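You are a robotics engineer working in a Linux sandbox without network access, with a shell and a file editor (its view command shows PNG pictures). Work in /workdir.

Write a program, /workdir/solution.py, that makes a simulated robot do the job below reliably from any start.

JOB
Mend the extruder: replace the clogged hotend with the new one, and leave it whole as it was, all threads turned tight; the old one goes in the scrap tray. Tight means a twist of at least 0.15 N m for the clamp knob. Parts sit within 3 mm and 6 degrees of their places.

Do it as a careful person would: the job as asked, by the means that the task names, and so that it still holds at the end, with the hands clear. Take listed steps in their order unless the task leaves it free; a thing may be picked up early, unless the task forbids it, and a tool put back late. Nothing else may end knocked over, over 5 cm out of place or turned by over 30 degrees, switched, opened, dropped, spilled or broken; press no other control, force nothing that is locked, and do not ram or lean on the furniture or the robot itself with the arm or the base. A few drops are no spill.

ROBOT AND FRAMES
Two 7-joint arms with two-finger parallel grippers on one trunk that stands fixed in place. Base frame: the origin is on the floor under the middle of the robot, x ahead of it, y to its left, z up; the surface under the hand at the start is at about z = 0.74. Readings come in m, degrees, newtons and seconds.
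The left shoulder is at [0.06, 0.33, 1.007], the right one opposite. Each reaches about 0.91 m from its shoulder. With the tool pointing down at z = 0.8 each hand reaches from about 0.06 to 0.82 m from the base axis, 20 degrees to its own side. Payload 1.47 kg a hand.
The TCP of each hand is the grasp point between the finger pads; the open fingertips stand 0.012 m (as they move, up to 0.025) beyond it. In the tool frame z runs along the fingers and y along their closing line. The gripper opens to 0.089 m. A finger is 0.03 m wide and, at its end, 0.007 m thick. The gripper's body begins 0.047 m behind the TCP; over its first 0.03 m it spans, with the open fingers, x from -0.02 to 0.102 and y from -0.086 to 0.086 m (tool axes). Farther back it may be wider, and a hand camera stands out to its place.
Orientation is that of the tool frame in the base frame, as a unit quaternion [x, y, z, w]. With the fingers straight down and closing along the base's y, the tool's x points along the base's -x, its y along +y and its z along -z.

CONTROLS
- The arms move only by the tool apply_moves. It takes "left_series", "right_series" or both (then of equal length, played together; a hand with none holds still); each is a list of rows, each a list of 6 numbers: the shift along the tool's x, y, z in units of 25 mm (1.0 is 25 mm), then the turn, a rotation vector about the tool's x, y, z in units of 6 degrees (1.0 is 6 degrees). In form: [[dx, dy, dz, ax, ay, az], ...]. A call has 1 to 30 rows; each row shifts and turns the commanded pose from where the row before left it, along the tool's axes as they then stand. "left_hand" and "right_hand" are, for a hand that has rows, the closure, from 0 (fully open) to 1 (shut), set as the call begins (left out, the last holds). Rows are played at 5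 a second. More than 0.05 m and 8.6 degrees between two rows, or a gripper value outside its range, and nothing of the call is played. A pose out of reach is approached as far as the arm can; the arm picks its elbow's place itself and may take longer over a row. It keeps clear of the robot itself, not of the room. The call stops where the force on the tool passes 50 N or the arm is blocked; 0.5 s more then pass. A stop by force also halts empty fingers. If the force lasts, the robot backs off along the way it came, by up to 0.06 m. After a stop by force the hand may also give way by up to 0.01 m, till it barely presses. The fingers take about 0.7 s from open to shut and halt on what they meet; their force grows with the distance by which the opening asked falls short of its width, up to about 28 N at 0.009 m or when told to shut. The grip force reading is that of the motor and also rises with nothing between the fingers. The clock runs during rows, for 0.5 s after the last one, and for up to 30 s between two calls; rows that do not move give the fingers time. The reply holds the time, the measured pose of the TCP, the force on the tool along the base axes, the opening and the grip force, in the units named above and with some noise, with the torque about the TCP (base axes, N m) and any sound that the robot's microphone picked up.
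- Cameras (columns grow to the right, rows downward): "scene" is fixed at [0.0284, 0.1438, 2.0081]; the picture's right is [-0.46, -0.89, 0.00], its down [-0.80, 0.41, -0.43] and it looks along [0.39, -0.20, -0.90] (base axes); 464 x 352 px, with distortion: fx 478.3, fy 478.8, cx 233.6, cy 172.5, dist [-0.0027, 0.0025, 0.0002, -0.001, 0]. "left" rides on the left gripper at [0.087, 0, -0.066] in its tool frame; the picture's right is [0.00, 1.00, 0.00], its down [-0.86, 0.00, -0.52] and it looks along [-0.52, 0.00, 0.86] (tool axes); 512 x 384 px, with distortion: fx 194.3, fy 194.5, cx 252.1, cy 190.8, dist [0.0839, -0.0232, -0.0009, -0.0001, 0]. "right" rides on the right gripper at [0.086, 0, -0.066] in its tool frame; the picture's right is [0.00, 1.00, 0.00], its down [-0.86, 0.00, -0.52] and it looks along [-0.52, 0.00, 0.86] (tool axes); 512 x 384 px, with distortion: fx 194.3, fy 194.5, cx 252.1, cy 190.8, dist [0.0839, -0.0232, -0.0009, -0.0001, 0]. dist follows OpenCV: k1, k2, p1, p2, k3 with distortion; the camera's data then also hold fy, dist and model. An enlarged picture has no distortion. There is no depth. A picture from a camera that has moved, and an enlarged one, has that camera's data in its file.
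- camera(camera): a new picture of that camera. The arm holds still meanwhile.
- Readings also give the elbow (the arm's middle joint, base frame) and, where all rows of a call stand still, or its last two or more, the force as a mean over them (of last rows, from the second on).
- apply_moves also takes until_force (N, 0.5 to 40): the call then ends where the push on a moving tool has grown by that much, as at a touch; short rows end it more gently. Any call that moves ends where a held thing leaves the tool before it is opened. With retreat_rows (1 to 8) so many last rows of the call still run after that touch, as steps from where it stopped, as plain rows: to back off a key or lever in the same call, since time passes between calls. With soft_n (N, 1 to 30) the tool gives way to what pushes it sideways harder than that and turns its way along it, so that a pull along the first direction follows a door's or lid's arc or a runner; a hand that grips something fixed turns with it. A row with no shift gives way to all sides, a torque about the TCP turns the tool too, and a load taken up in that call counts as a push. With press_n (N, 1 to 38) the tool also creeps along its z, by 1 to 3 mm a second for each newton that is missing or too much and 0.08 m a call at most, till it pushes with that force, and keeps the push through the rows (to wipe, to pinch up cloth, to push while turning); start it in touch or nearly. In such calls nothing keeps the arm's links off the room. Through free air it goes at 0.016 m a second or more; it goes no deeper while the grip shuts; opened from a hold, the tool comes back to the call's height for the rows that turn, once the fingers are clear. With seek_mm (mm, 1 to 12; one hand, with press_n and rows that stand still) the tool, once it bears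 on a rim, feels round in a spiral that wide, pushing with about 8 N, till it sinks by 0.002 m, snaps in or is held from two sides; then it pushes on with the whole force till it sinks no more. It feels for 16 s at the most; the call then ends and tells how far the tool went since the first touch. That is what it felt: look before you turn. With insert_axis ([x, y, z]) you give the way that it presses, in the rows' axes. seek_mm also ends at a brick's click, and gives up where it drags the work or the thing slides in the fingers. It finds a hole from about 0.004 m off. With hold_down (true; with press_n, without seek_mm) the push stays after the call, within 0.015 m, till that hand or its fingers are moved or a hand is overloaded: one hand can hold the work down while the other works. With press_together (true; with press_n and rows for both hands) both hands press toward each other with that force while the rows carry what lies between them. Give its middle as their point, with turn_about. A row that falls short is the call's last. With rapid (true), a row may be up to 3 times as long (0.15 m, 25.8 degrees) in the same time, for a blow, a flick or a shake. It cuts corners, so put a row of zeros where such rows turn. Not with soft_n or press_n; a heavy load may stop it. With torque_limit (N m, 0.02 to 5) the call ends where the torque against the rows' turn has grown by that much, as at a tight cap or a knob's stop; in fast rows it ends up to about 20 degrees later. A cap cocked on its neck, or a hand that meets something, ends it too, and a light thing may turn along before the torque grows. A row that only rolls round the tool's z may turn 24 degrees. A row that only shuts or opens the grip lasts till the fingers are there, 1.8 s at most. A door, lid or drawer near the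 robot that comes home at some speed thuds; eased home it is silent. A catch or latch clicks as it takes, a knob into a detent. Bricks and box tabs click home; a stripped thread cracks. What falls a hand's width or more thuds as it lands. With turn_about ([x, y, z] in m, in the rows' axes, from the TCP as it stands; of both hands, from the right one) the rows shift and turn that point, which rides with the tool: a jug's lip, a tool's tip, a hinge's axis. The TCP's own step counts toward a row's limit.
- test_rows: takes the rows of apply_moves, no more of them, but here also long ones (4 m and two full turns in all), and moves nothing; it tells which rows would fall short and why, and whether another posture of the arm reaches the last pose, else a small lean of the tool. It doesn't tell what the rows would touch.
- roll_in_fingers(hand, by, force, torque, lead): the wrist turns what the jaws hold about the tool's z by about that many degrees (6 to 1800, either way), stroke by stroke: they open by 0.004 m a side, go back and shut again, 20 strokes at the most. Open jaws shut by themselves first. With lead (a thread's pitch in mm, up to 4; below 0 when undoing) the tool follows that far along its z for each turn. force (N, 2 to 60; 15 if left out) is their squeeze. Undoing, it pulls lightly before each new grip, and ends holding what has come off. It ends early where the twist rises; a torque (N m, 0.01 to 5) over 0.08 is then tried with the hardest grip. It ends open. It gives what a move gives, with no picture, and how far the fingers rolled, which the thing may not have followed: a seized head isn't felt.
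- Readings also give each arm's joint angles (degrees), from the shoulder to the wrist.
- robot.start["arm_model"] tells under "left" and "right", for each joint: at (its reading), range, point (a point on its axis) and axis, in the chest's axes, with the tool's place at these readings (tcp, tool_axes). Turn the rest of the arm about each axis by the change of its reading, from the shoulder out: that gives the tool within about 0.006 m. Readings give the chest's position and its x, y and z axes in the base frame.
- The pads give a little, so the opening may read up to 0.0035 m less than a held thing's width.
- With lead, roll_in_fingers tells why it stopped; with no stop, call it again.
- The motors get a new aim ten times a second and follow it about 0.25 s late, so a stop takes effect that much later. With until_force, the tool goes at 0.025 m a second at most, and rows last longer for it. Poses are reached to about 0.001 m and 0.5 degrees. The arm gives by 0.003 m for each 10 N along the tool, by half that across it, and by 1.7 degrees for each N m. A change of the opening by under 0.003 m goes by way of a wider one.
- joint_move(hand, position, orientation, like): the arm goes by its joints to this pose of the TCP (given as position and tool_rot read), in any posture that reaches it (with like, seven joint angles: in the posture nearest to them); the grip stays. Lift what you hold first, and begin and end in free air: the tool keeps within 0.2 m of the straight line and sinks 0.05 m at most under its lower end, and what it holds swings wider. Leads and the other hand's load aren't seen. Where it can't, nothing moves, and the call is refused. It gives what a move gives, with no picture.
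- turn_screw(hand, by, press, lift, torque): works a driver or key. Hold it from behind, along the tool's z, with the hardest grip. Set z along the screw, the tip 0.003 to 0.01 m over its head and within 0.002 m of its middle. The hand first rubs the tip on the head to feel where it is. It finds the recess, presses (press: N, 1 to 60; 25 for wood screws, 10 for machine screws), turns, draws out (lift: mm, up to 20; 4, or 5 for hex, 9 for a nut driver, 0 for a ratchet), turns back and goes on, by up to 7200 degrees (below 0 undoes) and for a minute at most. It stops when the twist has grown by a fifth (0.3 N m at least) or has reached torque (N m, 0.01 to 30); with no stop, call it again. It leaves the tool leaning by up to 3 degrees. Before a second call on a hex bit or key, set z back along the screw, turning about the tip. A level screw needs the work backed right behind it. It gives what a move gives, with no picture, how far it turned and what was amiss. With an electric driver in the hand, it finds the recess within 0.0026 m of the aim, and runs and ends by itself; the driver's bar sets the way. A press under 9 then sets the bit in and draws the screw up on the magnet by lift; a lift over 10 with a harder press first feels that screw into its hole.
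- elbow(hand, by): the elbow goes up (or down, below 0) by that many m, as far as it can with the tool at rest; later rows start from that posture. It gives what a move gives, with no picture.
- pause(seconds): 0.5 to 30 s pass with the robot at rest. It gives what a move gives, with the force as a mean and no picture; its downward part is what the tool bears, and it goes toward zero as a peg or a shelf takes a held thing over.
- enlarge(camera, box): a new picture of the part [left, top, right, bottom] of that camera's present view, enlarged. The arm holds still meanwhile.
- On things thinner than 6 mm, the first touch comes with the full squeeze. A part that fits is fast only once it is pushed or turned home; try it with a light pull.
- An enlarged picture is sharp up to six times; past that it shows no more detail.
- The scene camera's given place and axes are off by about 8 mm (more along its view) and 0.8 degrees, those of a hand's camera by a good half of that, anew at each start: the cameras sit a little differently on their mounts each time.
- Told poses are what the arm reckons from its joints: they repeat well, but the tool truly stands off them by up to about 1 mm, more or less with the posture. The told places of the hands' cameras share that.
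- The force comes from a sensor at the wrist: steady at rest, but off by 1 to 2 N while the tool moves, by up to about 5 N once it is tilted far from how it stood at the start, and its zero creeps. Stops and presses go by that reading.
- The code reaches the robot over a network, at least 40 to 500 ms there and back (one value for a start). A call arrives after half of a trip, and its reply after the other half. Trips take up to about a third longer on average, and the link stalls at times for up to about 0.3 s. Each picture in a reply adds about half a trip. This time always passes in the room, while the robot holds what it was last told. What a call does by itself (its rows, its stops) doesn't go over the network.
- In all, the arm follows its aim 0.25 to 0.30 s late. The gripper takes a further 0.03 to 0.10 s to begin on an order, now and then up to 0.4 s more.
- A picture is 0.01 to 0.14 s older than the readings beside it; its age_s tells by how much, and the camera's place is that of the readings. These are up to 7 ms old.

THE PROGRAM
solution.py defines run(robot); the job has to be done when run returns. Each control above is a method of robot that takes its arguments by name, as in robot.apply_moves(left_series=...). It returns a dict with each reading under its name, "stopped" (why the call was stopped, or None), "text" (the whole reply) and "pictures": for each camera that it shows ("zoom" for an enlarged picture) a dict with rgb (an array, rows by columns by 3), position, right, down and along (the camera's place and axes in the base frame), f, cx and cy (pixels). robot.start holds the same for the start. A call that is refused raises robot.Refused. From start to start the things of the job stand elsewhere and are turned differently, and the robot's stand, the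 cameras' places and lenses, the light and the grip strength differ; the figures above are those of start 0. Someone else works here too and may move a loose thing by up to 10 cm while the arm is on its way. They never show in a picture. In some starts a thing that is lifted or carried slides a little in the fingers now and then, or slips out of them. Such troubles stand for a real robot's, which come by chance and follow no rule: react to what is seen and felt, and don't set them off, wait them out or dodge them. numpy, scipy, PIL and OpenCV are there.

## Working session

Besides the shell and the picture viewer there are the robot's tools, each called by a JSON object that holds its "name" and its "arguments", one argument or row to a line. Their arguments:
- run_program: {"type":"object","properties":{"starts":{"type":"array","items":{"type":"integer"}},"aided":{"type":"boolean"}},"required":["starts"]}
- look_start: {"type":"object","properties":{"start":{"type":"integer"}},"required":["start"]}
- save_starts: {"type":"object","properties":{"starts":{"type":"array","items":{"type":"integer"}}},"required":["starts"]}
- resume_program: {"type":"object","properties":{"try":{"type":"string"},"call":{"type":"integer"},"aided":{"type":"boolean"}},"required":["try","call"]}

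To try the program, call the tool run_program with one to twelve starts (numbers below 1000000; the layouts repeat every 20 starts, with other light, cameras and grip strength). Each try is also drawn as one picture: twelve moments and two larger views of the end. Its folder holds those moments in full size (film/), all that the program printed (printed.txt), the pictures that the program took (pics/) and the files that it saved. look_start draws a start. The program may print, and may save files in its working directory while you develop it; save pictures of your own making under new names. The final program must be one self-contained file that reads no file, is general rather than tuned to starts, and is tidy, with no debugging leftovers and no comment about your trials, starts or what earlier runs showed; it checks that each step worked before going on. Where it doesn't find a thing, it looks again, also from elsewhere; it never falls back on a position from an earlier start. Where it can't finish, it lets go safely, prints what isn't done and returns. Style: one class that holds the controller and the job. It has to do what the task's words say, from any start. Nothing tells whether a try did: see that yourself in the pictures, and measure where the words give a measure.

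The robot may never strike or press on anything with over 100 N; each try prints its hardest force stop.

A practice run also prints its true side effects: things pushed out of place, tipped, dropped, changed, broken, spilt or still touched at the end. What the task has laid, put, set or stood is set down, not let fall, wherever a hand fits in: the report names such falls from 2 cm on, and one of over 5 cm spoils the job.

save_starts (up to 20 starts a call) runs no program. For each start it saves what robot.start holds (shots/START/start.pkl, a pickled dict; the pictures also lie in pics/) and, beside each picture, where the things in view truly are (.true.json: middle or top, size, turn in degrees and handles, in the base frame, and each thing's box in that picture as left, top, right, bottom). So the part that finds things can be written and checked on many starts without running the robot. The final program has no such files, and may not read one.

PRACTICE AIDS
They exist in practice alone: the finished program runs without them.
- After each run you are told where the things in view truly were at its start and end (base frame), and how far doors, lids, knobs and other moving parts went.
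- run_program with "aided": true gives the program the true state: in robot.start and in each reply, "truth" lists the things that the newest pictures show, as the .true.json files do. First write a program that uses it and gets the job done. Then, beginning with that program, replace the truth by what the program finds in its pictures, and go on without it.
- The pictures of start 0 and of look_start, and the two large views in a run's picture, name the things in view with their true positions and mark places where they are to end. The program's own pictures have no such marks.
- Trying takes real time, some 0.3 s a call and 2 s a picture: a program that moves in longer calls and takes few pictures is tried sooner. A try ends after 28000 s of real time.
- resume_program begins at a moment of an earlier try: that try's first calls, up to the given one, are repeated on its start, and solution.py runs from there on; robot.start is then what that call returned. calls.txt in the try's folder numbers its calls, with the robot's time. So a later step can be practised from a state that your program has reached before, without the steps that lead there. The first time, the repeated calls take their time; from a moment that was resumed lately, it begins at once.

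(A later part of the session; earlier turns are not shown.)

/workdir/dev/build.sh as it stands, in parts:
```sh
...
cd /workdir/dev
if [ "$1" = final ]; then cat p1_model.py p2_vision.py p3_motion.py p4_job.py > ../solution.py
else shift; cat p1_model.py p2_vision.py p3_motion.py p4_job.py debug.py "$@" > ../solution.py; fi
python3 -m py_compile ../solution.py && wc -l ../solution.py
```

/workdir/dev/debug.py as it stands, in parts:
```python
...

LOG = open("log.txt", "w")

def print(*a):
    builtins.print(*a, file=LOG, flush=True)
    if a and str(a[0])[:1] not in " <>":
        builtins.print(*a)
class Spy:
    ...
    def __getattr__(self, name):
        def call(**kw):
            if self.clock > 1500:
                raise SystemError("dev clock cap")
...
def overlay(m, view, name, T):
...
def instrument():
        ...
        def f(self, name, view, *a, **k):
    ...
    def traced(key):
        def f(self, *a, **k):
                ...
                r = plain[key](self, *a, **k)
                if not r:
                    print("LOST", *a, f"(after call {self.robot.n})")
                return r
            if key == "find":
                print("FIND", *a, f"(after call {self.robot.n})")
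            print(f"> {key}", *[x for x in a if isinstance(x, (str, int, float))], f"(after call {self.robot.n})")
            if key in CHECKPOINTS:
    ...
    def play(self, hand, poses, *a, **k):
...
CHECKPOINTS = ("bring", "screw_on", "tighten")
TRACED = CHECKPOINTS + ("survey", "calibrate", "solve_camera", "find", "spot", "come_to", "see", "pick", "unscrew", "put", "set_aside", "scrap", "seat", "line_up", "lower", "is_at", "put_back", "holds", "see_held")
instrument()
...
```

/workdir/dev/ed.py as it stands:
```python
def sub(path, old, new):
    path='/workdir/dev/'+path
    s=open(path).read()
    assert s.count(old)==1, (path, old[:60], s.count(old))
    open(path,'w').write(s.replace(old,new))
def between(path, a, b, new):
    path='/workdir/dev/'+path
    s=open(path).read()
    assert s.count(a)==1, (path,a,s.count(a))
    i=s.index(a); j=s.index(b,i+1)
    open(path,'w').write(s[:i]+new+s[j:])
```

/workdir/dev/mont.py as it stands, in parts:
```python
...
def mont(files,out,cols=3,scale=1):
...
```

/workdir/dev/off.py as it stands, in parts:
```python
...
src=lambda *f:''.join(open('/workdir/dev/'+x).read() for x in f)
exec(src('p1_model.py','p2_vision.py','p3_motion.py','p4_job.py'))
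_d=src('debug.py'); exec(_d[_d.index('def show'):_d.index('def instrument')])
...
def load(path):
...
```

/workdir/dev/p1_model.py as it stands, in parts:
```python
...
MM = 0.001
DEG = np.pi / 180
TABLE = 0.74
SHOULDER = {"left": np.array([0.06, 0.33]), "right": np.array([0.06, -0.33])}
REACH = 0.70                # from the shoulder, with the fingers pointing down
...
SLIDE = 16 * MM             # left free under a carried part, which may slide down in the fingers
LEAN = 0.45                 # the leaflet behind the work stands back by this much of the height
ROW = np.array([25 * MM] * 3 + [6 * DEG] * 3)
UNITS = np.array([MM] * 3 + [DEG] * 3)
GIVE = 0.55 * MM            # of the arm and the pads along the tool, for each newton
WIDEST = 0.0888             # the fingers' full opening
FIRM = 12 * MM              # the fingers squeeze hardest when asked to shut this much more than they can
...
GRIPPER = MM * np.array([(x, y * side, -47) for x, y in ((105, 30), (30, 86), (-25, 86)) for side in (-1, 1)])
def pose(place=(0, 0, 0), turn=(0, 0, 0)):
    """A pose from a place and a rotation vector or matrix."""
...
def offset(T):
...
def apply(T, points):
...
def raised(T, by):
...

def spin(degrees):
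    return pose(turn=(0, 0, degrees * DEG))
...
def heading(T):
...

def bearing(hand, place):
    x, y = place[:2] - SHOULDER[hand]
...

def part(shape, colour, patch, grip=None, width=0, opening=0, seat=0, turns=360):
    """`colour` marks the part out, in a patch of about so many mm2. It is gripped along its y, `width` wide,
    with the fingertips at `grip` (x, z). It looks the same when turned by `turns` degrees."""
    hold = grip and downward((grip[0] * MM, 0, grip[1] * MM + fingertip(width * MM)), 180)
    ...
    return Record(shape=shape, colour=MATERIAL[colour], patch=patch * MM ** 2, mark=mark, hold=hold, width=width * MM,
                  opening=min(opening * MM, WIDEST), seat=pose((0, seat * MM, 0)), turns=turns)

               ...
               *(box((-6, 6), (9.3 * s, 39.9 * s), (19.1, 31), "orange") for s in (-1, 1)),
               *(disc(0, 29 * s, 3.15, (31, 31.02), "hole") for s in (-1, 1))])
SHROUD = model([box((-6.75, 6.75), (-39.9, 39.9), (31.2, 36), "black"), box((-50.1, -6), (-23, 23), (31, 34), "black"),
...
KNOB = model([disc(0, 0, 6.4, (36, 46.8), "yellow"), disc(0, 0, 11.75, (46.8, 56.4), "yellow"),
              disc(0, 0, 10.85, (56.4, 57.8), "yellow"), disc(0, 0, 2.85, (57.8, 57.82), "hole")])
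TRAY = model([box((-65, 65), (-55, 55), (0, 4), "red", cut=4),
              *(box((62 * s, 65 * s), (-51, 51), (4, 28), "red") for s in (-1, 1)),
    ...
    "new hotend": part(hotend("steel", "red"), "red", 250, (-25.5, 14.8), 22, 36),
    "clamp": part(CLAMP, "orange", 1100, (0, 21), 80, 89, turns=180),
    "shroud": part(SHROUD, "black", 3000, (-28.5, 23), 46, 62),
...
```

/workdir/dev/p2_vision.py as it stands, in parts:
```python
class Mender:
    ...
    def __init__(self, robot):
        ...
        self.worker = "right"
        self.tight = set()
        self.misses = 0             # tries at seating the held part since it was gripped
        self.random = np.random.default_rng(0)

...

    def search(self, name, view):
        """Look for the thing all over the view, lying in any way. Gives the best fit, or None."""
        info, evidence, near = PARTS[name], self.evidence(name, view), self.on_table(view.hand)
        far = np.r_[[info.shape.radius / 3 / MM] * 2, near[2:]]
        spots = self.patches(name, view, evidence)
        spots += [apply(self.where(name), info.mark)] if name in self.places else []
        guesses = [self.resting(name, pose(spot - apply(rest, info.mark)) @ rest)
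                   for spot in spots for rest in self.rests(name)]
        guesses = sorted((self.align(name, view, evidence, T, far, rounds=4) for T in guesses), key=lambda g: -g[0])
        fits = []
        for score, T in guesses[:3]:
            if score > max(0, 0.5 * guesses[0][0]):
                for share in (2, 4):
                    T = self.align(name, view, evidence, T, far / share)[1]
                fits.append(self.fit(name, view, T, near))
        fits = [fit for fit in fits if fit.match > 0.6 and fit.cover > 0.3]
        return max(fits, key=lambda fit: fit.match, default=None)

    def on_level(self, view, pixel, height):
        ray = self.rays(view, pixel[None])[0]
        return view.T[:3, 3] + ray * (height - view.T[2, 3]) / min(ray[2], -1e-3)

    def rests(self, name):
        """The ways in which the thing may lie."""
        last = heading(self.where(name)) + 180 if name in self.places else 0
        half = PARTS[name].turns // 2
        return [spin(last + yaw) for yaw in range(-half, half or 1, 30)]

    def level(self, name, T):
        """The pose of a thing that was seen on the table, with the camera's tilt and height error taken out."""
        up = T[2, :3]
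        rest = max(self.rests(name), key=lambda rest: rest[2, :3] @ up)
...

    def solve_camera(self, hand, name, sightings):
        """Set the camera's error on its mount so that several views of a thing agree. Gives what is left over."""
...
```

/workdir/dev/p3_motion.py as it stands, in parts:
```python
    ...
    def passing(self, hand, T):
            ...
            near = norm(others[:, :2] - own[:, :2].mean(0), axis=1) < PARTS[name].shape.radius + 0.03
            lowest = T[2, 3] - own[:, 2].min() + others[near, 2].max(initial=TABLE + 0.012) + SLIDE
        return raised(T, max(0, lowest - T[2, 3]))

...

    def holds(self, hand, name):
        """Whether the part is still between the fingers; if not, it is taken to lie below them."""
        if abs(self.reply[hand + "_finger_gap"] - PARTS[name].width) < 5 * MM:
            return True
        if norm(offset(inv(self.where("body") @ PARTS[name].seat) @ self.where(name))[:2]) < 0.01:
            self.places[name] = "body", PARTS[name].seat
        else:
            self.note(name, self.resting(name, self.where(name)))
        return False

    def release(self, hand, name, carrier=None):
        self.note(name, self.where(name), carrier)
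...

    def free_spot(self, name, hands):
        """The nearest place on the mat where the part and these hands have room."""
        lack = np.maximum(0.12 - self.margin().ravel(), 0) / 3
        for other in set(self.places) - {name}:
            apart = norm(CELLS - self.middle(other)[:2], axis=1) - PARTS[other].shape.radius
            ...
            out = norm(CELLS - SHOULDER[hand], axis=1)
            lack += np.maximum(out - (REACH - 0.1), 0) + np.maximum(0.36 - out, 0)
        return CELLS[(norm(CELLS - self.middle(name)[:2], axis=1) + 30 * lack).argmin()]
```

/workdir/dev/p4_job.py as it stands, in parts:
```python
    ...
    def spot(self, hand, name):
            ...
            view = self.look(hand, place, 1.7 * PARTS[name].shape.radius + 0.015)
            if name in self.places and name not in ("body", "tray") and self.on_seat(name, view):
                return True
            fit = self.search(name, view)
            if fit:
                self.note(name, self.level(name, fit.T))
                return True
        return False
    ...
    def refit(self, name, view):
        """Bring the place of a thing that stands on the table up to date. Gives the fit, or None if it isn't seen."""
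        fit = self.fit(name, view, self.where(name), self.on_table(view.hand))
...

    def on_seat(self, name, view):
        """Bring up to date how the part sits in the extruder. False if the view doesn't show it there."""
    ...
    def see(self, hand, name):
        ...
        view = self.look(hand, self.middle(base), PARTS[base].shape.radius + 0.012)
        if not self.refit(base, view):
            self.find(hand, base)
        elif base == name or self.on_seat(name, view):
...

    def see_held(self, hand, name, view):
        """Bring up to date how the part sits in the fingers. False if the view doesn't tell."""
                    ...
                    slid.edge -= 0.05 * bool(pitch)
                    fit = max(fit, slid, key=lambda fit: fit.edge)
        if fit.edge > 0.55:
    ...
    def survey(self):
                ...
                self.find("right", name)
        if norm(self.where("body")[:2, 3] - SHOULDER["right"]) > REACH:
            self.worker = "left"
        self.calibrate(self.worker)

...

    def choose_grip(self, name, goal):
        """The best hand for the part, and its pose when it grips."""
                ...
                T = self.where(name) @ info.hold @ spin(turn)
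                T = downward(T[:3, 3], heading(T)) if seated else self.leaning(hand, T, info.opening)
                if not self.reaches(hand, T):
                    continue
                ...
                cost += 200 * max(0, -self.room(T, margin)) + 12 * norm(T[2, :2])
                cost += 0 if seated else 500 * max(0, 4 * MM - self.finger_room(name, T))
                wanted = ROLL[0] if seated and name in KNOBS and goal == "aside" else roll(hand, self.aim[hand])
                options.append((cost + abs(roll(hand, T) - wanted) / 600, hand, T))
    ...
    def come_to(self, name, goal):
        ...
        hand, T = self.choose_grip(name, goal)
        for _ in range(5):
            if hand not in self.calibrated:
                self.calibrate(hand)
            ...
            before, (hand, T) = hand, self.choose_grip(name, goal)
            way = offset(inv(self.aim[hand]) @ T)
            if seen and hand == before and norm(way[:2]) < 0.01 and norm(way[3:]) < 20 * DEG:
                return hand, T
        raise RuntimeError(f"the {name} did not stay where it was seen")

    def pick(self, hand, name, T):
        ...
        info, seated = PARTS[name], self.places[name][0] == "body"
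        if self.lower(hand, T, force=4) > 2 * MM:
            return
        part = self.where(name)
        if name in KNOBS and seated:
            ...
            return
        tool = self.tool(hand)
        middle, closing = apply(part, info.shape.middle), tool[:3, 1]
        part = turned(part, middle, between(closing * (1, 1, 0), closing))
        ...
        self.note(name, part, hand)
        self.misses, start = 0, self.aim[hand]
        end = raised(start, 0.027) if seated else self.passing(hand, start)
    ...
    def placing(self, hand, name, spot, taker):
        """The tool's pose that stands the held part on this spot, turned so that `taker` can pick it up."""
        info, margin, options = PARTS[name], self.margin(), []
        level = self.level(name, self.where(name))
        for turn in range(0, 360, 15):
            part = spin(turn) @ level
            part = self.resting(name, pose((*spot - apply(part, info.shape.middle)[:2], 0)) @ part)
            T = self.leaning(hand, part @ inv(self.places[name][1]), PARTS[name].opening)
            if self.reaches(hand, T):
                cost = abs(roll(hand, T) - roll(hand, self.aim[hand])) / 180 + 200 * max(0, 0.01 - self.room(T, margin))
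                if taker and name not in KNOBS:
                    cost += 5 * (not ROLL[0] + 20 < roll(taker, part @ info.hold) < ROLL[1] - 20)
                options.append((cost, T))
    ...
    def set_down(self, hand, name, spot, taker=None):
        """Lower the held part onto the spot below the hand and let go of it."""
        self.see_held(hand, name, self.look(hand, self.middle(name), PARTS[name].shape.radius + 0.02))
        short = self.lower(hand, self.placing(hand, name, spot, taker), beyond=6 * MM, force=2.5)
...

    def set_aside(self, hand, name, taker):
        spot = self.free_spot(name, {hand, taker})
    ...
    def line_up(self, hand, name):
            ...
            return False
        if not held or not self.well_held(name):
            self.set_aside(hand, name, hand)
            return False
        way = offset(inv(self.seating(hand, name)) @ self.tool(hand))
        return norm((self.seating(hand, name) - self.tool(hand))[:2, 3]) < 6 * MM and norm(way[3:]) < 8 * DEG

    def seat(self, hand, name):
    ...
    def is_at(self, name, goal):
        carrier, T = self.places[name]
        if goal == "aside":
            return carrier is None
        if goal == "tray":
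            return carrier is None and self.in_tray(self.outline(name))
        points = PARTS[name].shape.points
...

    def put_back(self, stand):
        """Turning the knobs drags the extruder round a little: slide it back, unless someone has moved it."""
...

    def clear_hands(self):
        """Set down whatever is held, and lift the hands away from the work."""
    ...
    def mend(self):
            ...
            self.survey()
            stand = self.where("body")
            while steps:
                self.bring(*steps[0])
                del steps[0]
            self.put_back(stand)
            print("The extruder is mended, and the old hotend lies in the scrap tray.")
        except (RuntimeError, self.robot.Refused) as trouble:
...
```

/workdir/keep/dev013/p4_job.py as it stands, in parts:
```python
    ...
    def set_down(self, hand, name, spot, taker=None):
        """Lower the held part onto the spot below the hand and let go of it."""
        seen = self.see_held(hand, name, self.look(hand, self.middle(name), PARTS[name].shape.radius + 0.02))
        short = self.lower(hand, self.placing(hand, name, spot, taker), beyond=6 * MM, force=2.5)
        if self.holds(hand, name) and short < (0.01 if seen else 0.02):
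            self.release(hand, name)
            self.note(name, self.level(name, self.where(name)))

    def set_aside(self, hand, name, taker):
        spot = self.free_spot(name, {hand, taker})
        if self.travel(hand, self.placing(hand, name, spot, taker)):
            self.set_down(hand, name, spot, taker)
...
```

```bash
cd /workdir/dev; mkdir -p ../keep/dev017 && cp p[1-4]_*.py ../keep/dev017/; cat > /tmp/e.py <<'EOF'
import sys; sys.path.insert(0,'/workdir/dev')
from ed import *
# ---- model
sub('p1_model.py','''LEAN = 0.45 ''','''PITCH = (-25, 50)           # how far the hand may tip near the table: camera side down, camera side up
LEAN = 0.45 ''')
sub('p1_model.py','''GIVE = 0.55''','''ASKEW = np.array([10, 10, 10, 10, 10, 15])      # mm and degrees that a fallen part may lie off a guess
GIVE = 0.55''')
sub('p1_model.py','''def bearing(hand, place):''','''def pitch(up):
    """How far the tool is tipped with its camera side up, from the upward direction in its frame."""
    return (np.degrees(np.arctan2(up[0], -up[2])) + 200) % 360 - 200


def tip(degrees):
    return pose(turn=(0, degrees * DEG, 0))


def bearing(hand, place):''')
sub('p1_model.py','''def part(shape, colour, patch, grip=None, width=0, opening=0, seat=0, turns=360):
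    """`colour` marks the part out, in a patch of about so many mm2. It is gripped along its y, `width` wide,
    with the fingertips at `grip` (x, z). It looks the same when turned by `turns` degrees."""''',
'''def part(shape, colour, patch, grip=None, width=0, opening=0, seat=0, turns=360, topples=()):
    """`colour` marks the part out, in a patch of about so many mm2. It is gripped along its y, `width` wide,
    with the fingertips at `grip` (x, z). It looks the same when turned by `turns` degrees, and after a fall
    it may lie tipped about its y by one of the angles in `topples`."""''')
sub('p1_model.py','''seat=pose((0, seat * MM, 0)), turns=turns)''','''seat=pose((0, seat * MM, 0)), turns=turns, topples=topples)''')
sub('p1_model.py','''               *(disc(0, 29 * s, 3.15, (31, 31.02), "hole") for s in (-1, 1))])''',
'''               *(disc(0, 29 * s, 3.15, (z, z + 0.02), "hole") for s in (-1, 1) for z in (19.08, 31))])''')
sub('p1_model.py','''              disc(0, 0, 10.85, (56.4, 57.8), "yellow"), disc(0, 0, 2.85, (57.8, 57.82), "hole")])''',
'''              disc(0, 0, 10.85, (56.4, 57.8), "yellow"),
              *(disc(0, 0, 2.85, (z, z + 0.02), "hole") for z in (35.98, 57.8))])''')
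between('p1_model.py','''    "clamp": part(''','''}
KNOBS''','''    "clamp": part(CLAMP, "orange", 1100, (0, 21), 80, 89, turns=180, topples=(90, 180)),
    "shroud": part(SHROUD, "black", 3000, (-28.5, 23), 46, 62, topples=(55, -90, 180)),
    "left knob": part(KNOB, "yellow", 550, (0, 47.5), 23, 35, seat=29, turns=0, topples=(64, 90, 180)),
    "right knob": part(KNOB, "yellow", 550, (0, 47.5), 23, 35, seat=-29, turns=0, topples=(64, 90, 180)),
''')
# ---- vision
sub('p2_vision.py','''        self.tight = set()
''','''        self.tight = set()
        self.astray = set()         # parts that fell or were not where they were left, and may lie in any way
''')
between('p2_vision.py','''    def search(self, name, view):''','''    def on_level''','''    def search(self, name, view):
        """Look for the thing all over the view. Gives the best fit, with the pose made level if it is, or None."""
        info, evidence = PARTS[name], self.evidence(name, view)
        spots = self.patches(name, view, evidence)
        spots += [apply(self.where(name), info.mark)] if name in self.places else []
        upright = self.rests(name, spots, 0)
        fits = self.matches(name, view, evidence, upright, self.on_table(view.hand))
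        for fit in fits:
            fit.place, fit.merit = self.level(name, fit.T), fit.edge + 0.08
        if name in self.astray:
            propped = [self.where(name)] + [raised(T, by) for T in upright for by in (0.004, 0.016)]
            for guesses in [propped] + [self.rests(name, spots, angle) for angle in info.topples]:
                for fit in self.matches(name, view, evidence, guesses, ASKEW):
                    sunk = (self.resting(name, fit.T) - fit.T)[2, 3]
                    fit.place, fit.merit = fit.T, fit.edge - 30 * max(sunk - 2 * MM, 0)
                    fits.append(fit)
        return max(fits, key=lambda fit: fit.merit + fit.cover / 2, default=None)

    def matches(self, name, view, evidence, guesses, spread):
        """The good fits that come of the most promising guesses."""
        far = np.r_[[PARTS[name].shape.radius / 3 / MM] * 2, spread[2:]]
        guesses = sorted((self.align(name, view, evidence, T, far, rounds=4) for T in guesses), key=lambda g: -g[0])
        fits = []
        for score, T in guesses[:3]:
            if score > max(0, 0.5 * guesses[0][0]):
                for share in (2, 4):
                    T = self.align(name, view, evidence, T, far / share)[1]
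                fits.append(self.fit(name, view, T, spread))
        return [fit for fit in fits if fit.match > 0.6 and fit.cover > 0.3]

''')
between('p2_vision.py','''    def rests(self, name):''','''    def solve_camera''','''    def rests(self, name, spots, angle):
        """The ways in which the thing may lie on these spots, tipped over by the angle."""
        info = PARTS[name]
        last = heading(self.where(name)) + 180 if name in self.places else 0
        half = 180 if angle % 180 else info.turns // 2
        turns = [spin(last + yaw) @ tip(angle) for yaw in range(-half, half or 1, 30)]
        return [self.resting(name, pose(spot - apply(T, info.mark)) @ T) for spot in spots for T in turns]

    def level(self, name, T, up=None):
        """The pose T, turned upright (or till `up` points up) and stood on the table."""
        tilt = between(T[:3, 2] if up is None else up, (0, 0, 1))
        return self.resting(name, turned(T, apply(T, PARTS[name].shape.middle), tilt))

''')
EOF
python3 /tmp/e.py; grep -n "pitch" p4_job.py; cat > t17.py <<'EOF'
# t17.py RUNGLOB [name]: the astray search on saved views in which a dropped part shows
from off import *
import re
from multiprocessing import Pool
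TN={'new hotend':'new hotend','old hotend':'clogged hotend','clamp':'hotend clamp','shroud':'fan shroud','left knob':'clamp knob','right knob':'clamp knob'}
def cases(globs,only):
    out=[]
    for run in sorted(sum([glob.glob('/workdir/runs/'+g) for g in globs],[])):
        name=None; seen=set(); k=0
        for l in open(run+'/log.txt'):
            g=re.match(r'DROP (.*) (aside|tray|seat) ',l)
            if g: name=g[1]; k=0
            if l.startswith('> bring'): name=None
            g=re.match(r'  (fit|search)\(\S+\) ([a-z ]+) #(\d+):',l)
            if g and g[2]==name and g[3] not in seen and (not only or only in name):
                seen.add(g[3]); p=glob.glob(f'{run}/v{int(g[3]):03d}?.pkl'); k+=1
                if p and k<=7: out.append((p[0],name))
    return out
def one(c):
    p,name=c; m,v,tr=load(p); m.random=np.random.default_rng(0); m.astray={name}
    if m.places[name][0] in SHOULDER: return
    ts=[t for t in tr if t['name']==TN[name]]
    if name in KNOBS:
        o=m.middle([k for k in KNOBS if k!=name][0]); ts=[t for t in ts if norm(o-t['centre'])>0.012]
    ts=[t for t in ts if m.inside(v,m.project(v,np.array(t['centre']))[0]) and m.project(v,np.array(t['centre']))[1]>0]
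    t0=time.process_time(); f=m.search(name,v); dt=time.process_time()-t0
    t=ts[0] if ts else None
    s=f'{p[14:-4]} {name} '+(f"tilt {t['tilt']} z {t['centre'][2]} d {norm(v.T[:3,3]-t['centre']):.2f}" if t else 'absent')
    if f is None: return (s+' MISS' if t else None),None
    mid=apply(f.place,PARTS[name].shape.middle); tilt=np.degrees(np.arccos(np.clip(f.place[2,2],-1,1)))
    if 'hotend' in name: tilt=np.degrees(np.arccos(min(1,abs(f.place[2,1:3]).max())))
    tt=t and (min(t['tilt'],abs(90-t['tilt']),180-t['tilt']) if 'hotend' in name else t['tilt'])
    e=norm(mid-t['centre'])*1000 if t else 99
    bad=e>4 or abs(tilt-tt)>5
    return s+f" -> err {e:.0f} tilt {tilt:.0f} edge {f.edge:.2f} cover {f.cover:.2f} {dt:.0f}s"+(' BAD' if bad else ''),(overlay(m,v,name,f.T) if bad else None)
if __name__=='__main__':
    with Pool(2) as P: R=[r for r in P.map(one,cases(sys.argv[1].split(','),sys.argv[2] if len(sys.argv)>2 else ''),1) if r and r[0]]
    for r in R:
        if os.environ.get('ALL') or 'BAD' in r[0] or 'MISS' in r[0]: print(r[0])
    print(len(R),'cases',sum('BAD' in r[0] for r in R),'bad',sum('MISS' in r[0] for r in R),'miss')
    ims=[r[1] for r in R if r[1] is not None][:12]
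    if ims: mont(ims,'/workdir/pics/v.png',4,0.62)
EOF
export OMP_NUM_THREADS=1 OPENBLAS_NUM_THREADS=1; ALL=1 timeout 570 python3 t17.py '018_*'
```

```text
68:            for pitch in (0, -10, 10):
69:                spread = np.array([3, 0.7, 3, 0.3, 5 if pitch else 0.7, 0.5])
71:                    T = raised(turned(guess, self.middle(name), axes[:, 1] * pitch * DEG), -down * MM)
73:                    slid.edge -= 0.05 * bool(pitch)
018_start0/v101r shroud tilt 0 z 0.758 d 0.16 -> err 1 tilt 0 edge 0.71 cover 0.84 5s
018_start0/v160r new hotend tilt 3 z 0.759 d 0.16 -> err 5 tilt 4 edge 0.90 cover 0.86 3s BAD
018_start10/v093r shroud tilt 0 z 0.758 d 0.18 -> err 1 tilt 0 edge 0.72 cover 0.87 4s
018_start10/v118r old hotend tilt 3 z 0.759 d 0.31 -> err 3 tilt 21 edge 0.75 cover 0.78 2s BAD
018_start10/v120r old hotend tilt 3 z 0.759 d 0.18 -> err 5 tilt 4 edge 0.93 cover 0.80 3s BAD
018_start10/v130r old hotend tilt 0 z 0.755 d 0.18 -> err 3 tilt 0 edge 0.92 cover 0.73 3s
018_start10/v142r new hotend tilt 0 z 0.751 d 0.28 -> err 29 tilt 0 edge 0.94 cover 0.79 3s BAD
018_start10/v144r new hotend tilt 0 z 0.751 d 0.18 -> err 2 tilt 0 edge 0.91 cover 0.93 3s
018_start10/v146r new hotend tilt 0 z 0.751 d 0.18 -> err 2 tilt 0 edge 0.88 cover 0.88 3s
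018_start10/v193r shroud absent -> err 99 tilt 0 edge 0.87 cover 0.85 4s BAD
018_start10/v195r shroud tilt 0 z 0.758 d 0.19 -> err 1 tilt 0 edge 0.83 cover 0.87 4s
018_start10/v197r shroud tilt 0 z 0.758 d 0.18 -> err 1 tilt 0 edge 0.69 cover 0.88 4s
018_start10/v208r shroud tilt 0 z 0.766 d 0.17 -> err 1 tilt 1 edge 0.95 cover 0.88 6s
018_start14/v097r shroud tilt 55 z 0.761 d 0.17 -> err 1 tilt 54 edge 0.73 cover 0.89 5s
018_start14/v099r shroud tilt 55 z 0.761 d 0.17 -> err 1 tilt 52 edge 0.72 cover 0.86 4s
018_start14/v102r shroud tilt 55 z 0.761 d 0.24 -> err 4 tilt 57 edge 0.69 cover 0.82 4s
018_start14/v106r shroud tilt 55 z 0.761 d 0.23 -> err 2 tilt 52 edge 0.81 cover 0.88 4s
018_start15/v091r shroud tilt 0 z 0.758 d 0.17 -> err 1 tilt 0 edge 0.68 cover 0.82 5s
018_start15/v093r shroud tilt 0 z 0.758 d 0.17 -> err 1 tilt 0 edge 0.71 cover 0.83 5s
018_start15/v123r old hotend tilt 90 z 0.751 d 0.39 -> err 2 tilt 0 edge 0.94 cover 0.75 4s
018_start15/v125r old hotend tilt 90 z 0.751 d 0.18 -> err 3 tilt 0 edge 0.99 cover 0.73 4s
018_start15/v145r new hotend tilt 0 z 0.751 d 0.22 -> err 4 tilt 0 edge 0.79 cover 0.90 3s
018_start15/v147r new hotend tilt 0 z 0.751 d 0.22 -> err 4 tilt 0 edge 0.78 cover 0.90 3s BAD
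018_start15/v149r new hotend tilt 0 z 0.751 d 0.18 -> err 4 tilt 0 edge 0.88 cover 0.74 3s BAD
018_start15/v160r new hotend tilt 3 z 0.759 d 0.17 -> err 3 tilt 4 edge 0.90 cover 0.88 3s
018_start15/v290r shroud tilt 5 z 0.76 d 0.19 MISS
018_start15/v292r shroud tilt 5 z 0.76 d 0.19 -> err 1 tilt 5 edge 0.66 cover 0.87 5s
018_start15/v293r shroud absent -> err 99 tilt 109 edge 0.67 cover 0.82 5s BAD
018_start15/v296r shroud tilt 5 z 0.76 d 0.21 -> err 2 tilt 5 edge 0.74 cover 0.83 5s
018_start17/v095r shroud tilt 12 z 0.764 d 0.20 -> err 1 tilt 13 edge 0.92 cover 0.92 5s
018_start17/v099r shroud tilt 12 z 0.764 d 0.24 -> err 1 tilt 12 edge 0.71 cover 0.92 5s
018_start17/v104r shroud tilt 12 z 0.764 d 0.23 -> err 1 tilt 12 edge 0.79 cover 0.92 6s
018_start19/v093r shroud tilt 1 z 0.766 d 0.16 -> err 1 tilt 1 edge 0.90 cover 0.79 7s
018_start19/v095r shroud tilt 1 z 0.766 d 0.15 -> err 1 tilt 1 edge 0.90 cover 0.82 6s
018_start19/v097r shroud tilt 1 z 0.766 d 0.15 -> err 1 tilt 2 edge 0.88 cover 0.82 6s
018_start19/v099r shroud tilt 1 z 0.766 d 0.15 -> err 1 tilt 4 edge 0.77 cover 0.82 6s
018_start19/v102r shroud tilt 1 z 0.766 d 0.21 -> err 1 tilt 1 edge 0.84 cover 0.78 5s
018_start3/v108r shroud tilt 12 z 0.764 d 0.16 -> err 2 tilt 12 edge 0.96 cover 0.87 7s
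018_start3/v113r shroud tilt 12 z 0.764 d 0.26 -> err 1 tilt 12 edge 0.82 cover 0.83 7s
018_start3/v114r shroud tilt 12 z 0.764 d 0.26 -> err 1 tilt 12 edge 0.79 cover 0.84 7s
018_start6/v099r shroud tilt 55 z 0.761 d 0.16 -> err 1 tilt 53 edge 0.66 cover 0.87 5s
018_start6/v101r shroud tilt 55 z 0.761 d 0.16 -> err 1 tilt 53 edge 0.66 cover 0.84 7s
018_start6/v105r shroud tilt 55 z 0.761 d 0.22 -> err 3 tilt 55 edge 0.74 cover 0.88 5s
018_start6/v109r shroud tilt 55 z 0.761 d 0.22 -> err 2 tilt 54 edge 0.66 cover 0.85 7s
44 cases 8 bad 1 miss
```

View /workdir/pics/v.png

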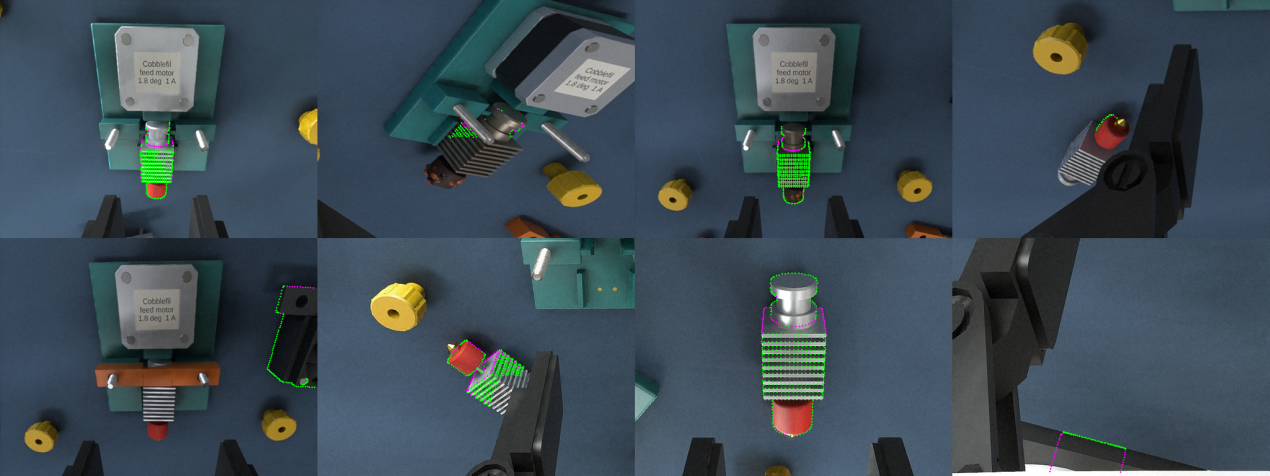

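```bash
cd /workdir/dev; grep -h -B2 "^LOST" ../runs/018_start10/log.txt | grep -o "gap[0-9./]*"; cat > /tmp/e.py <<'EOF'
import sys; sys.path.insert(0,'/workdir/dev')
from ed import *
between('p2_vision.py','''    def search(self, name, view):''','''    def on_level''','''    def fit_loose(self, name, view, guess, askew):
        """A fit of a thing that nothing holds, with its `place`: upright on the table, unless it may lie askew."""
        fit = self.fit(name, view, guess, ASKEW if askew else self.on_table(view.hand))
        fit.place, fit.askew = fit.T if askew else self.level(name, fit.T), askew
        fit.merit = fit.match + fit.cover / 4
        if askew:
            own = [(PARTS[name].shape, fit.T)]
            points = self.drawn(view, own, self.surroundings(name, view))[0]
            share = self.inside(view, self.project(view, points)[0]).sum() / max(len(self.drawn(view, own)[0]), 1)
            sunk = (self.resting(name, fit.T) - fit.T)[2, 3]
            fit.match *= share > 0.4
            fit.merit -= 0.08 + 30 * max(sunk - 2 * MM, 0) + max(0.6 - share, 0)
        return fit

    def search(self, name, view):
        """Look for the thing all over the view. Gives the best fit, or None."""
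        info, evidence = PARTS[name], self.evidence(name, view)
        spots = self.patches(name, view, evidence)
        spots += [apply(self.where(name), info.mark)] if name in self.places else []
        upright = self.rests(name, spots, 0)
        fits = self.matches(name, view, evidence, upright, False)
        if name in self.astray:
            propped = [raised(T, by) for T in upright for by in (4 * MM, 16 * MM)]
            propped += [self.where(name), self.where("body") @ info.seat]
            for guesses in [propped] + [self.rests(name, spots, angle) for angle in info.topples]:
                fits += self.matches(name, view, evidence, guesses, True)
        return max(fits, key=lambda fit: fit.merit, default=None)

    def matches(self, name, view, evidence, guesses, askew):
        """The good fits that come of the most promising guesses."""
        far = np.r_[[PARTS[name].shape.radius / 3 / MM] * 2, (ASKEW if askew else self.on_table(view.hand))[2:]]
        guesses = sorted((self.align(name, view, evidence, T, far, rounds=4) for T in guesses), key=lambda g: -g[0])
        fits = []
        for score, T in guesses[:3]:
            if score > max(0, 0.5 * guesses[0][0]):
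                for share in (2, 4):
                    T = self.align(name, view, evidence, T, far / share)[1]
                fits.append(self.fit_loose(name, view, T, askew))
        return [fit for fit in fits if fit.match > 0.6 and fit.cover > 0.3]

''')
# ---- motion
sub('p3_motion.py','''            lowest = T[2, 3] - own[:, 2].min() + others[near, 2].max(initial=TABLE + 0.012) + SLIDE
''','''            lowest = T[2, 3] + max(others[near, 2].max(initial=TABLE + 0.012) + SLIDE - own[:, 2].min(),
                                   TABLE + 0.065 - apply(T, GRIPPER)[:, 2].min())
''')
between('p3_motion.py','''    def holds(self, hand, name):''','''    def release''','''    def holds(self, hand, name):
        """Whether the part is still between the fingers; if not, it is first looked for below them."""
        if -8 * MM < self.reply[hand + "_finger_gap"] - PARTS[name].width < 5 * MM:
            return True
        print(f"The {name} has slipped out of the fingers.")
        self.note(name, self.resting(name, self.where(name)))
        self.astray.add(name)
        return False

''')
sub('p3_motion.py','''    def free_spot(self, name, hands):
        """The nearest place on the mat where the part and these hands have room."""
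''','''    def free_spot(self, name, hands):
        """The nearest place on the mat where the held part and these hands have room."""
        nearest = 0.36 + 0.003 * np.clip(pitch(self.places[name][1][:3, 2]), 0, PITCH[1])
''')
sub('p3_motion.py','''np.maximum(0.36 - out, 0)''','''np.maximum(nearest - out, 0)''')
# ---- job
sub('p4_job.py','''            if name in self.places and name not in ("body", "tray") and self.on_seat(name, view):
                return True
            fit = self.search(name, view)
            if fit:
                self.note(name, self.level(name, fit.T))
''','''            if name in KNOBS and self.on_seat(name, view):
                self.astray.discard(name)
                return True
            fit = self.search(name, view)
            if fit:
                self.note(name, fit.place)
''')
between('p4_job.py','''        """Bring the place of a thing that stands''','''    def on_seat''','''        """Bring the place of a loose thing up to date. Gives the fit, or None if it isn't seen."""
        fit = self.fit_loose(name, view, self.where(name), name in self.astray)
        if fit.askew or fit.match < 0.7:
            fit = max(fit, self.search(name, view) or fit, key=lambda fit: (fit.match > 0.55, fit.merit))
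        if fit.match < 0.55:
            return None
        self.note(name, fit.place)
        if not fit.askew:
            self.astray.discard(name)
        return fit

''')
between('p4_job.py','''        if not self.refit(base, view):
            self.find(hand, base)''','''    def see_held''','''        if self.refit(base, view):
            if base == name or self.on_seat(name, view):
                return True
            self.note(name, self.resting(name, self.where(name)))
            base = name
        print(f"The {base} is not where it was expected.")
        self.astray |= {base} - {"body"}
        self.find(hand, base)
        return False

''')
between('p4_job.py','''            for pitch in (0, -10, 10):''','''                    fit = max(fit, slid''','''            for angle in (0, -10, 10):
                spread = np.array([3, 0.7, 3, 0.3, 5 if angle else 0.7, 0.5])
                for down in (0, 4, 8, 12):
                    T = raised(turned(guess, self.middle(name), axes[:, 1] * angle * DEG), -down * MM)
                    slid = self.fit(name, view, T, spread, axes, reach=3 * MM)
                    slid.edge -= 0.05 * bool(angle)
''')
sub('p4_job.py','''        if norm(self.where("body")[:2, 3] - SHOULDER["right"]) > REACH:
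            self.worker = "left"
''','''        if norm(self.where("body")[:2, 3] - SHOULDER["right"]) > REACH and self.where("body")[1, 3] > 0:
            self.worker = "left"
''')
sub('p4_job.py','''    def choose_grip(self, name, goal):''','''    def loose_grip(self, hand, name, T):
        """The grip T on a loose part, with the hand kept near upright and the fingertips off the ground."""
        info = PARTS[name]
        length, angle = fingertip(info.width), pitch(T[2, :3])
        back = np.clip(angle, PITCH[0], -PITCH[0]) - angle
        T = T @ turned(np.eye(4), np.array([0, 0, length - 5 * MM]), (0, back * DEG, 0))
        T = self.leaning(hand, T, info.opening)
        corners = apply(T, [(x, y * (info.width / 2 + 5 * MM), length) for x in (-0.015, 0.015) for y in (-1, 1)])
        return raised(T, max(0, self.outline(name)[:, 2].min() + MM - corners[:, 2].min()))

    def choose_grip(self, name, goal):''')
sub('p4_job.py','''if seated else self.leaning(hand, T, info.opening)
''','''if seated else self.loose_grip(hand, name, T)
''')
sub('p4_job.py','''                cost += 0 if seated else 500 * max(0, 4 * MM - self.finger_room(name, T))
''','''                if not seated:
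                    righting = pitch(self.where(name)[:3, 2] @ T[:3, :3])
                    cost += abs(righting - np.clip(righting, *PITCH)) / 10
                    cost += 500 * max(0, 4 * MM - self.finger_room(name, T))
''')
sub('p4_job.py','''            way = offset(inv(self.aim[hand]) @ T)
            if seen and hand == before and norm(way[:2]) < 0.01 and norm(way[3:]) < 20 * DEG:
                return hand, T
''','''            if seen and hand == before and above(self.aim[hand], T, 0.01, 20):
                return hand, T
''')
sub('p4_job.py','''        for _ in range(5):
            if hand not in self.calibrated''','''        for _ in range(8):
            if hand not in self.calibrated''')
sub('p4_job.py','''        way = offset(inv(self.seating(hand, name)) @ self.tool(hand))
        return norm((self.seating(hand, name) - self.tool(hand))[:2, 3]) < 6 * MM and norm(way[3:]) < 8 * DEG
''','''        return above(self.tool(hand), self.seating(hand, name), 6 * MM, 8)
''')
sub('p1_model.py','''def spin(degrees):''','''def above(a, b, distance, degrees):
    """Whether one pose stands straight above another, within these limits."""
    return norm((a - b)[:2, 3]) < distance and norm(offset(inv(a) @ b)[3:]) < degrees * DEG


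def spin(degrees):''')
between('p4_job.py','''        if self.lower(hand, T, force=4) > 2 * MM:
            return
        part = self.where(name)''','''        part = self.where(name)''','''        if not seated:
            self.astray.add(name)
        if self.lower(hand, T, force=4) > 2 * MM:
            return
''')
between('p4_job.py','''        tool = self.tool(hand)
        middle, closing''','''        self.misses, start''','''        held = inv(self.tool(hand)) @ part
        if info.turns < 360:
            held = held @ spin(np.degrees(np.arctan2(held[1, 0], -held[1, 1])))
        middle = apply(held, info.shape.middle)
        squared = between(held[:3, 1], (0, np.sign(held[1, 1]), 0))
        self.places[name] = hand, pose((0, -middle[1], 0)) @ turned(held, middle, squared)
        self.astray.discard(name)
''')
between('p4_job.py','''        """The tool's pose that stands the held part''','''        for turn in range(0, 360, 15):
            part = spin''','''        """The tool's pose that stands the held part on this spot, turned so that `taker` can pick it up.

        A part that was picked up toppled is turned as far upright as the hand can tip.
        """
        info, margin, options = PARTS[name], self.margin(), []
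        up = self.places[name][1][:3, 2]
        angle = np.clip(pitch(up), *PITCH)
        level = self.level(name, self.where(name), (self.tool(hand) @ tip(pitch(up) - angle))[:3, :3] @ up)
''')
sub('p4_job.py','''                if taker and name not in KNOBS:
''','''                cost += max(angle - 15, 0) * abs(roll(hand, T) - 180) / 600
                if taker and name not in KNOBS:
''')
between('p4_job.py','''        self.see_held(hand, name, self.look(hand, self.middle(name), PARTS[name].shape.radius + 0.02))''','''    def set_aside''','''        seen = self.see_held(hand, name, self.look(hand, self.middle(name), PARTS[name].shape.radius + 0.02))
        short = self.lower(hand, self.placing(hand, name, spot, taker), beyond=6 * MM, force=2.5)
        if self.holds(hand, name) and short < 0.02:
            self.release(hand, name)
            if not seen or short > 4 * MM or self.where(name)[2, 2] < 0.99:
                self.astray.add(name)
            self.note(name, self.level(name, self.where(name)))

''')
sub('p4_job.py','''        if not held or not self.well_held(name):
''','''        if not held or not self.well_held(name):
            print(f"The {name} has slid in the fingers.")
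''')
sub('p4_job.py','''        if goal == "aside":
            return carrier is None
''','''        if goal == "aside":
            apart = norm((self.middle(name) - self.middle("body"))[:2]) - BODY.radius
            return carrier is None and name not in self.astray and apart > 0.6 * PARTS[name].shape.radius
''')
between('p4_job.py','''    def put_back(self, stand):''','''    def clear_hands''','''    def within_reach(self):
        """The extruder's pose, drawn toward the working arm if a part of it lies too far off."""
        body = self.where("body")
        ways = [(body @ PARTS[name].seat @ PARTS[name].hold)[:2, 3] - SHOULDER[self.worker] for name, _ in STEPS]
        way = max(ways, key=norm)
        excess = norm(way) - (REACH - 8 * MM)
        return pose((*-way / norm(way) * (excess + 5 * MM), 0)) @ body if excess > 0 else body

    def slide(self, target):
        """Slide the extruder over the mat to this pose."""
        for _ in range(4):
            hand, T = self.come_to("body", "seat")
            if above(self.where("body"), target, 3 * MM, 3):
                return
            if self.lower(hand, T, force=4) < 2 * MM:
                self.grip(hand, PARTS["body"].width - FIRM)
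                start = self.aim[hand]
                self.note("body", self.where("body"), hand)
                end = target @ inv(self.where("body")) @ start
                self.play(hand, self.straight(start, end, 4 * MM, 4), until_force=10)
                self.release(hand, "body")
                self.note("body", self.level("body", self.where("body")))

''')
sub('p4_job.py','''            stand = self.where("body")
            while steps:
                self.bring(*steps[0])
                del steps[0]
            self.put_back(stand)
''','''            stand, near = self.where("body"), self.within_reach()
            if not above(stand, near, MM, 1):
                self.slide(near)
            while steps:
                self.bring(*steps[0])
                del steps[0]
            # Turning the knobs drags the extruder round a little; if it is far off, someone else has moved it.
            if above(self.where("body"), near, 0.035, 180):
                self.slide(stand)
''')
sub('debug.py','"put_back"','"slide"')
sub('debug.py','''            if key == "find":
                print("FIND", *a, f"(after call {self.robot.n})")
''','')
sub('debug.py','''                if not r:
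                    print("LOST", *a, f"(after call {self.robot.n})")
''','''                if not r:
                    print("  LOST", *a, f"(after call {self.robot.n})")
''')
EOF
python3 /tmp/e.py && sed -i 's/^DROP_PARTS = .*/DROP_PARTS = ("old hotend", "new hotend", "shroud", "clamp", *KNOBS)/' x6.py && ./build.sh dev x6.py; sed -n '/def pick/,/def placing/p' p4_job.py
```

```text
gap34.0/0.0
gap10.0/0.0
gap10.0/0.0
gap34.0/0.0
1530 ../solution.py
    def pick(self, hand, name, T):
        """Grip the part and lift it clear."""
        info, seated = PARTS[name], self.places[name][0] == "body"
        if not seated:
            self.astray.add(name)
        if self.lower(hand, T, force=4) > 2 * MM:
            return
        part = self.where(name)
        if name in KNOBS and seated:
            if not self.unscrew(hand, name):
                return
            part = raised(self.where("body") @ info.seat, THREAD)
            part[:2, 3] = self.tool(hand)[:2, 3]
        else:
            self.grip(hand, info.width - FIRM)
        if abs(self.reply[hand + "_finger_gap"] - info.width) > 4 * MM:
            self.grip(hand, info.opening)
            return
        held = inv(self.tool(hand)) @ part
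        if info.turns < 360:
            held = held @ spin(np.degrees(np.arctan2(held[1, 0], -held[1, 1])))
        middle = apply(held, info.shape.middle)
        squared = between(held[:3, 1], (0, np.sign(held[1, 1]), 0))
        self.places[name] = hand, pose((0, -middle[1], 0)) @ turned(held, middle, squared)
        self.astray.discard(name)
        self.misses, start = 0, self.aim[hand]
        end = raised(start, 0.027) if seated else self.passing(hand, start)
        self.play(hand, self.straight(start, end, 5 * MM), until_force=12)
        self.holds(hand, name)

    # ---------------------------------------------------------------- putting down

    def placing(self, hand, name, spot, taker):
```

```bash
cd /workdir/dev; cat > /tmp/e.py <<'EOF'
import sys; sys.path.insert(0,'/workdir/dev')
from ed import *
sub('p1_model.py','''    return (np.degrees(np.arctan2(up[0], -up[2])) + 200) % 360 - 200
''','''    return np.degrees(np.arctan2(up[0], -up[2]))
''')
sub('p4_job.py','''            self.astray.add(name)
        if self.lower(hand, T, force=4) > 2 * MM:''','''            self.astray.add(name)       # till it is held: a grip that fails may knock it over
        if self.lower(hand, T, force=4) > 2 * MM:''')
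sub('debug.py','self.clock > 1500','self.clock > 2200')
sub('debug.py','''    if a and str(a[0])[:1] not in " <>":''','''    if a and str(a[0])[:1] not in " <>" and not any(k in str(a[0]) for k in QUIET):''')
sub('debug.py','LOG = open','QUIET = ("Not done", "expected", "slipped", "SLID")\nLOG = open')
EOF
python3 /tmp/e.py; sed -i 's/print("DROP", \*key, at, "from", round(\(.*\)), "mm, off body"/print("DROP", *key, at, "from", round(\1), "mm, off body"/' x6.py; sed -i 's/QUIET = ("Not done",/QUIET = ("DROP", "Not done",/' debug.py; ./build.sh dev x6.py; export OMP_NUM_THREADS=1 OPENBLAS_NUM_THREADS=1; sed -i 's/    m=Mender.__new__(Mender); m.__dict__.update(d\[.state.\])/    m=Mender.__new__(Mender); m.astray=set(); m.__dict__.update(d["state"])/' off.py; sed -i 's/bad=e>4 or/bad=e>(6 if "hotend" in name else 4) or/' t17.py; timeout 500 python3 t17.py '018_*'
```

```text
1531 ../solution.py
018_start10/v118r old hotend tilt 3 z 0.759 d 0.31 MISS
018_start10/v142r new hotend tilt 0 z 0.751 d 0.28 -> err 29 tilt 0 edge 0.94 cover 0.79 3s BAD
018_start10/v193r shroud absent -> err 99 tilt 0 edge 0.87 cover 0.85 5s BAD
018_start15/v290r shroud tilt 5 z 0.76 d 0.19 MISS
018_start17/v096r shroud absent -> err 99 tilt 36 edge 0.63 cover 0.90 5s BAD
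018_start19/v093r shroud tilt 1 z 0.766 d 0.16 -> err 11 tilt 0 edge 0.67 cover 0.80 6s BAD
44 cases 4 bad 2 miss
```

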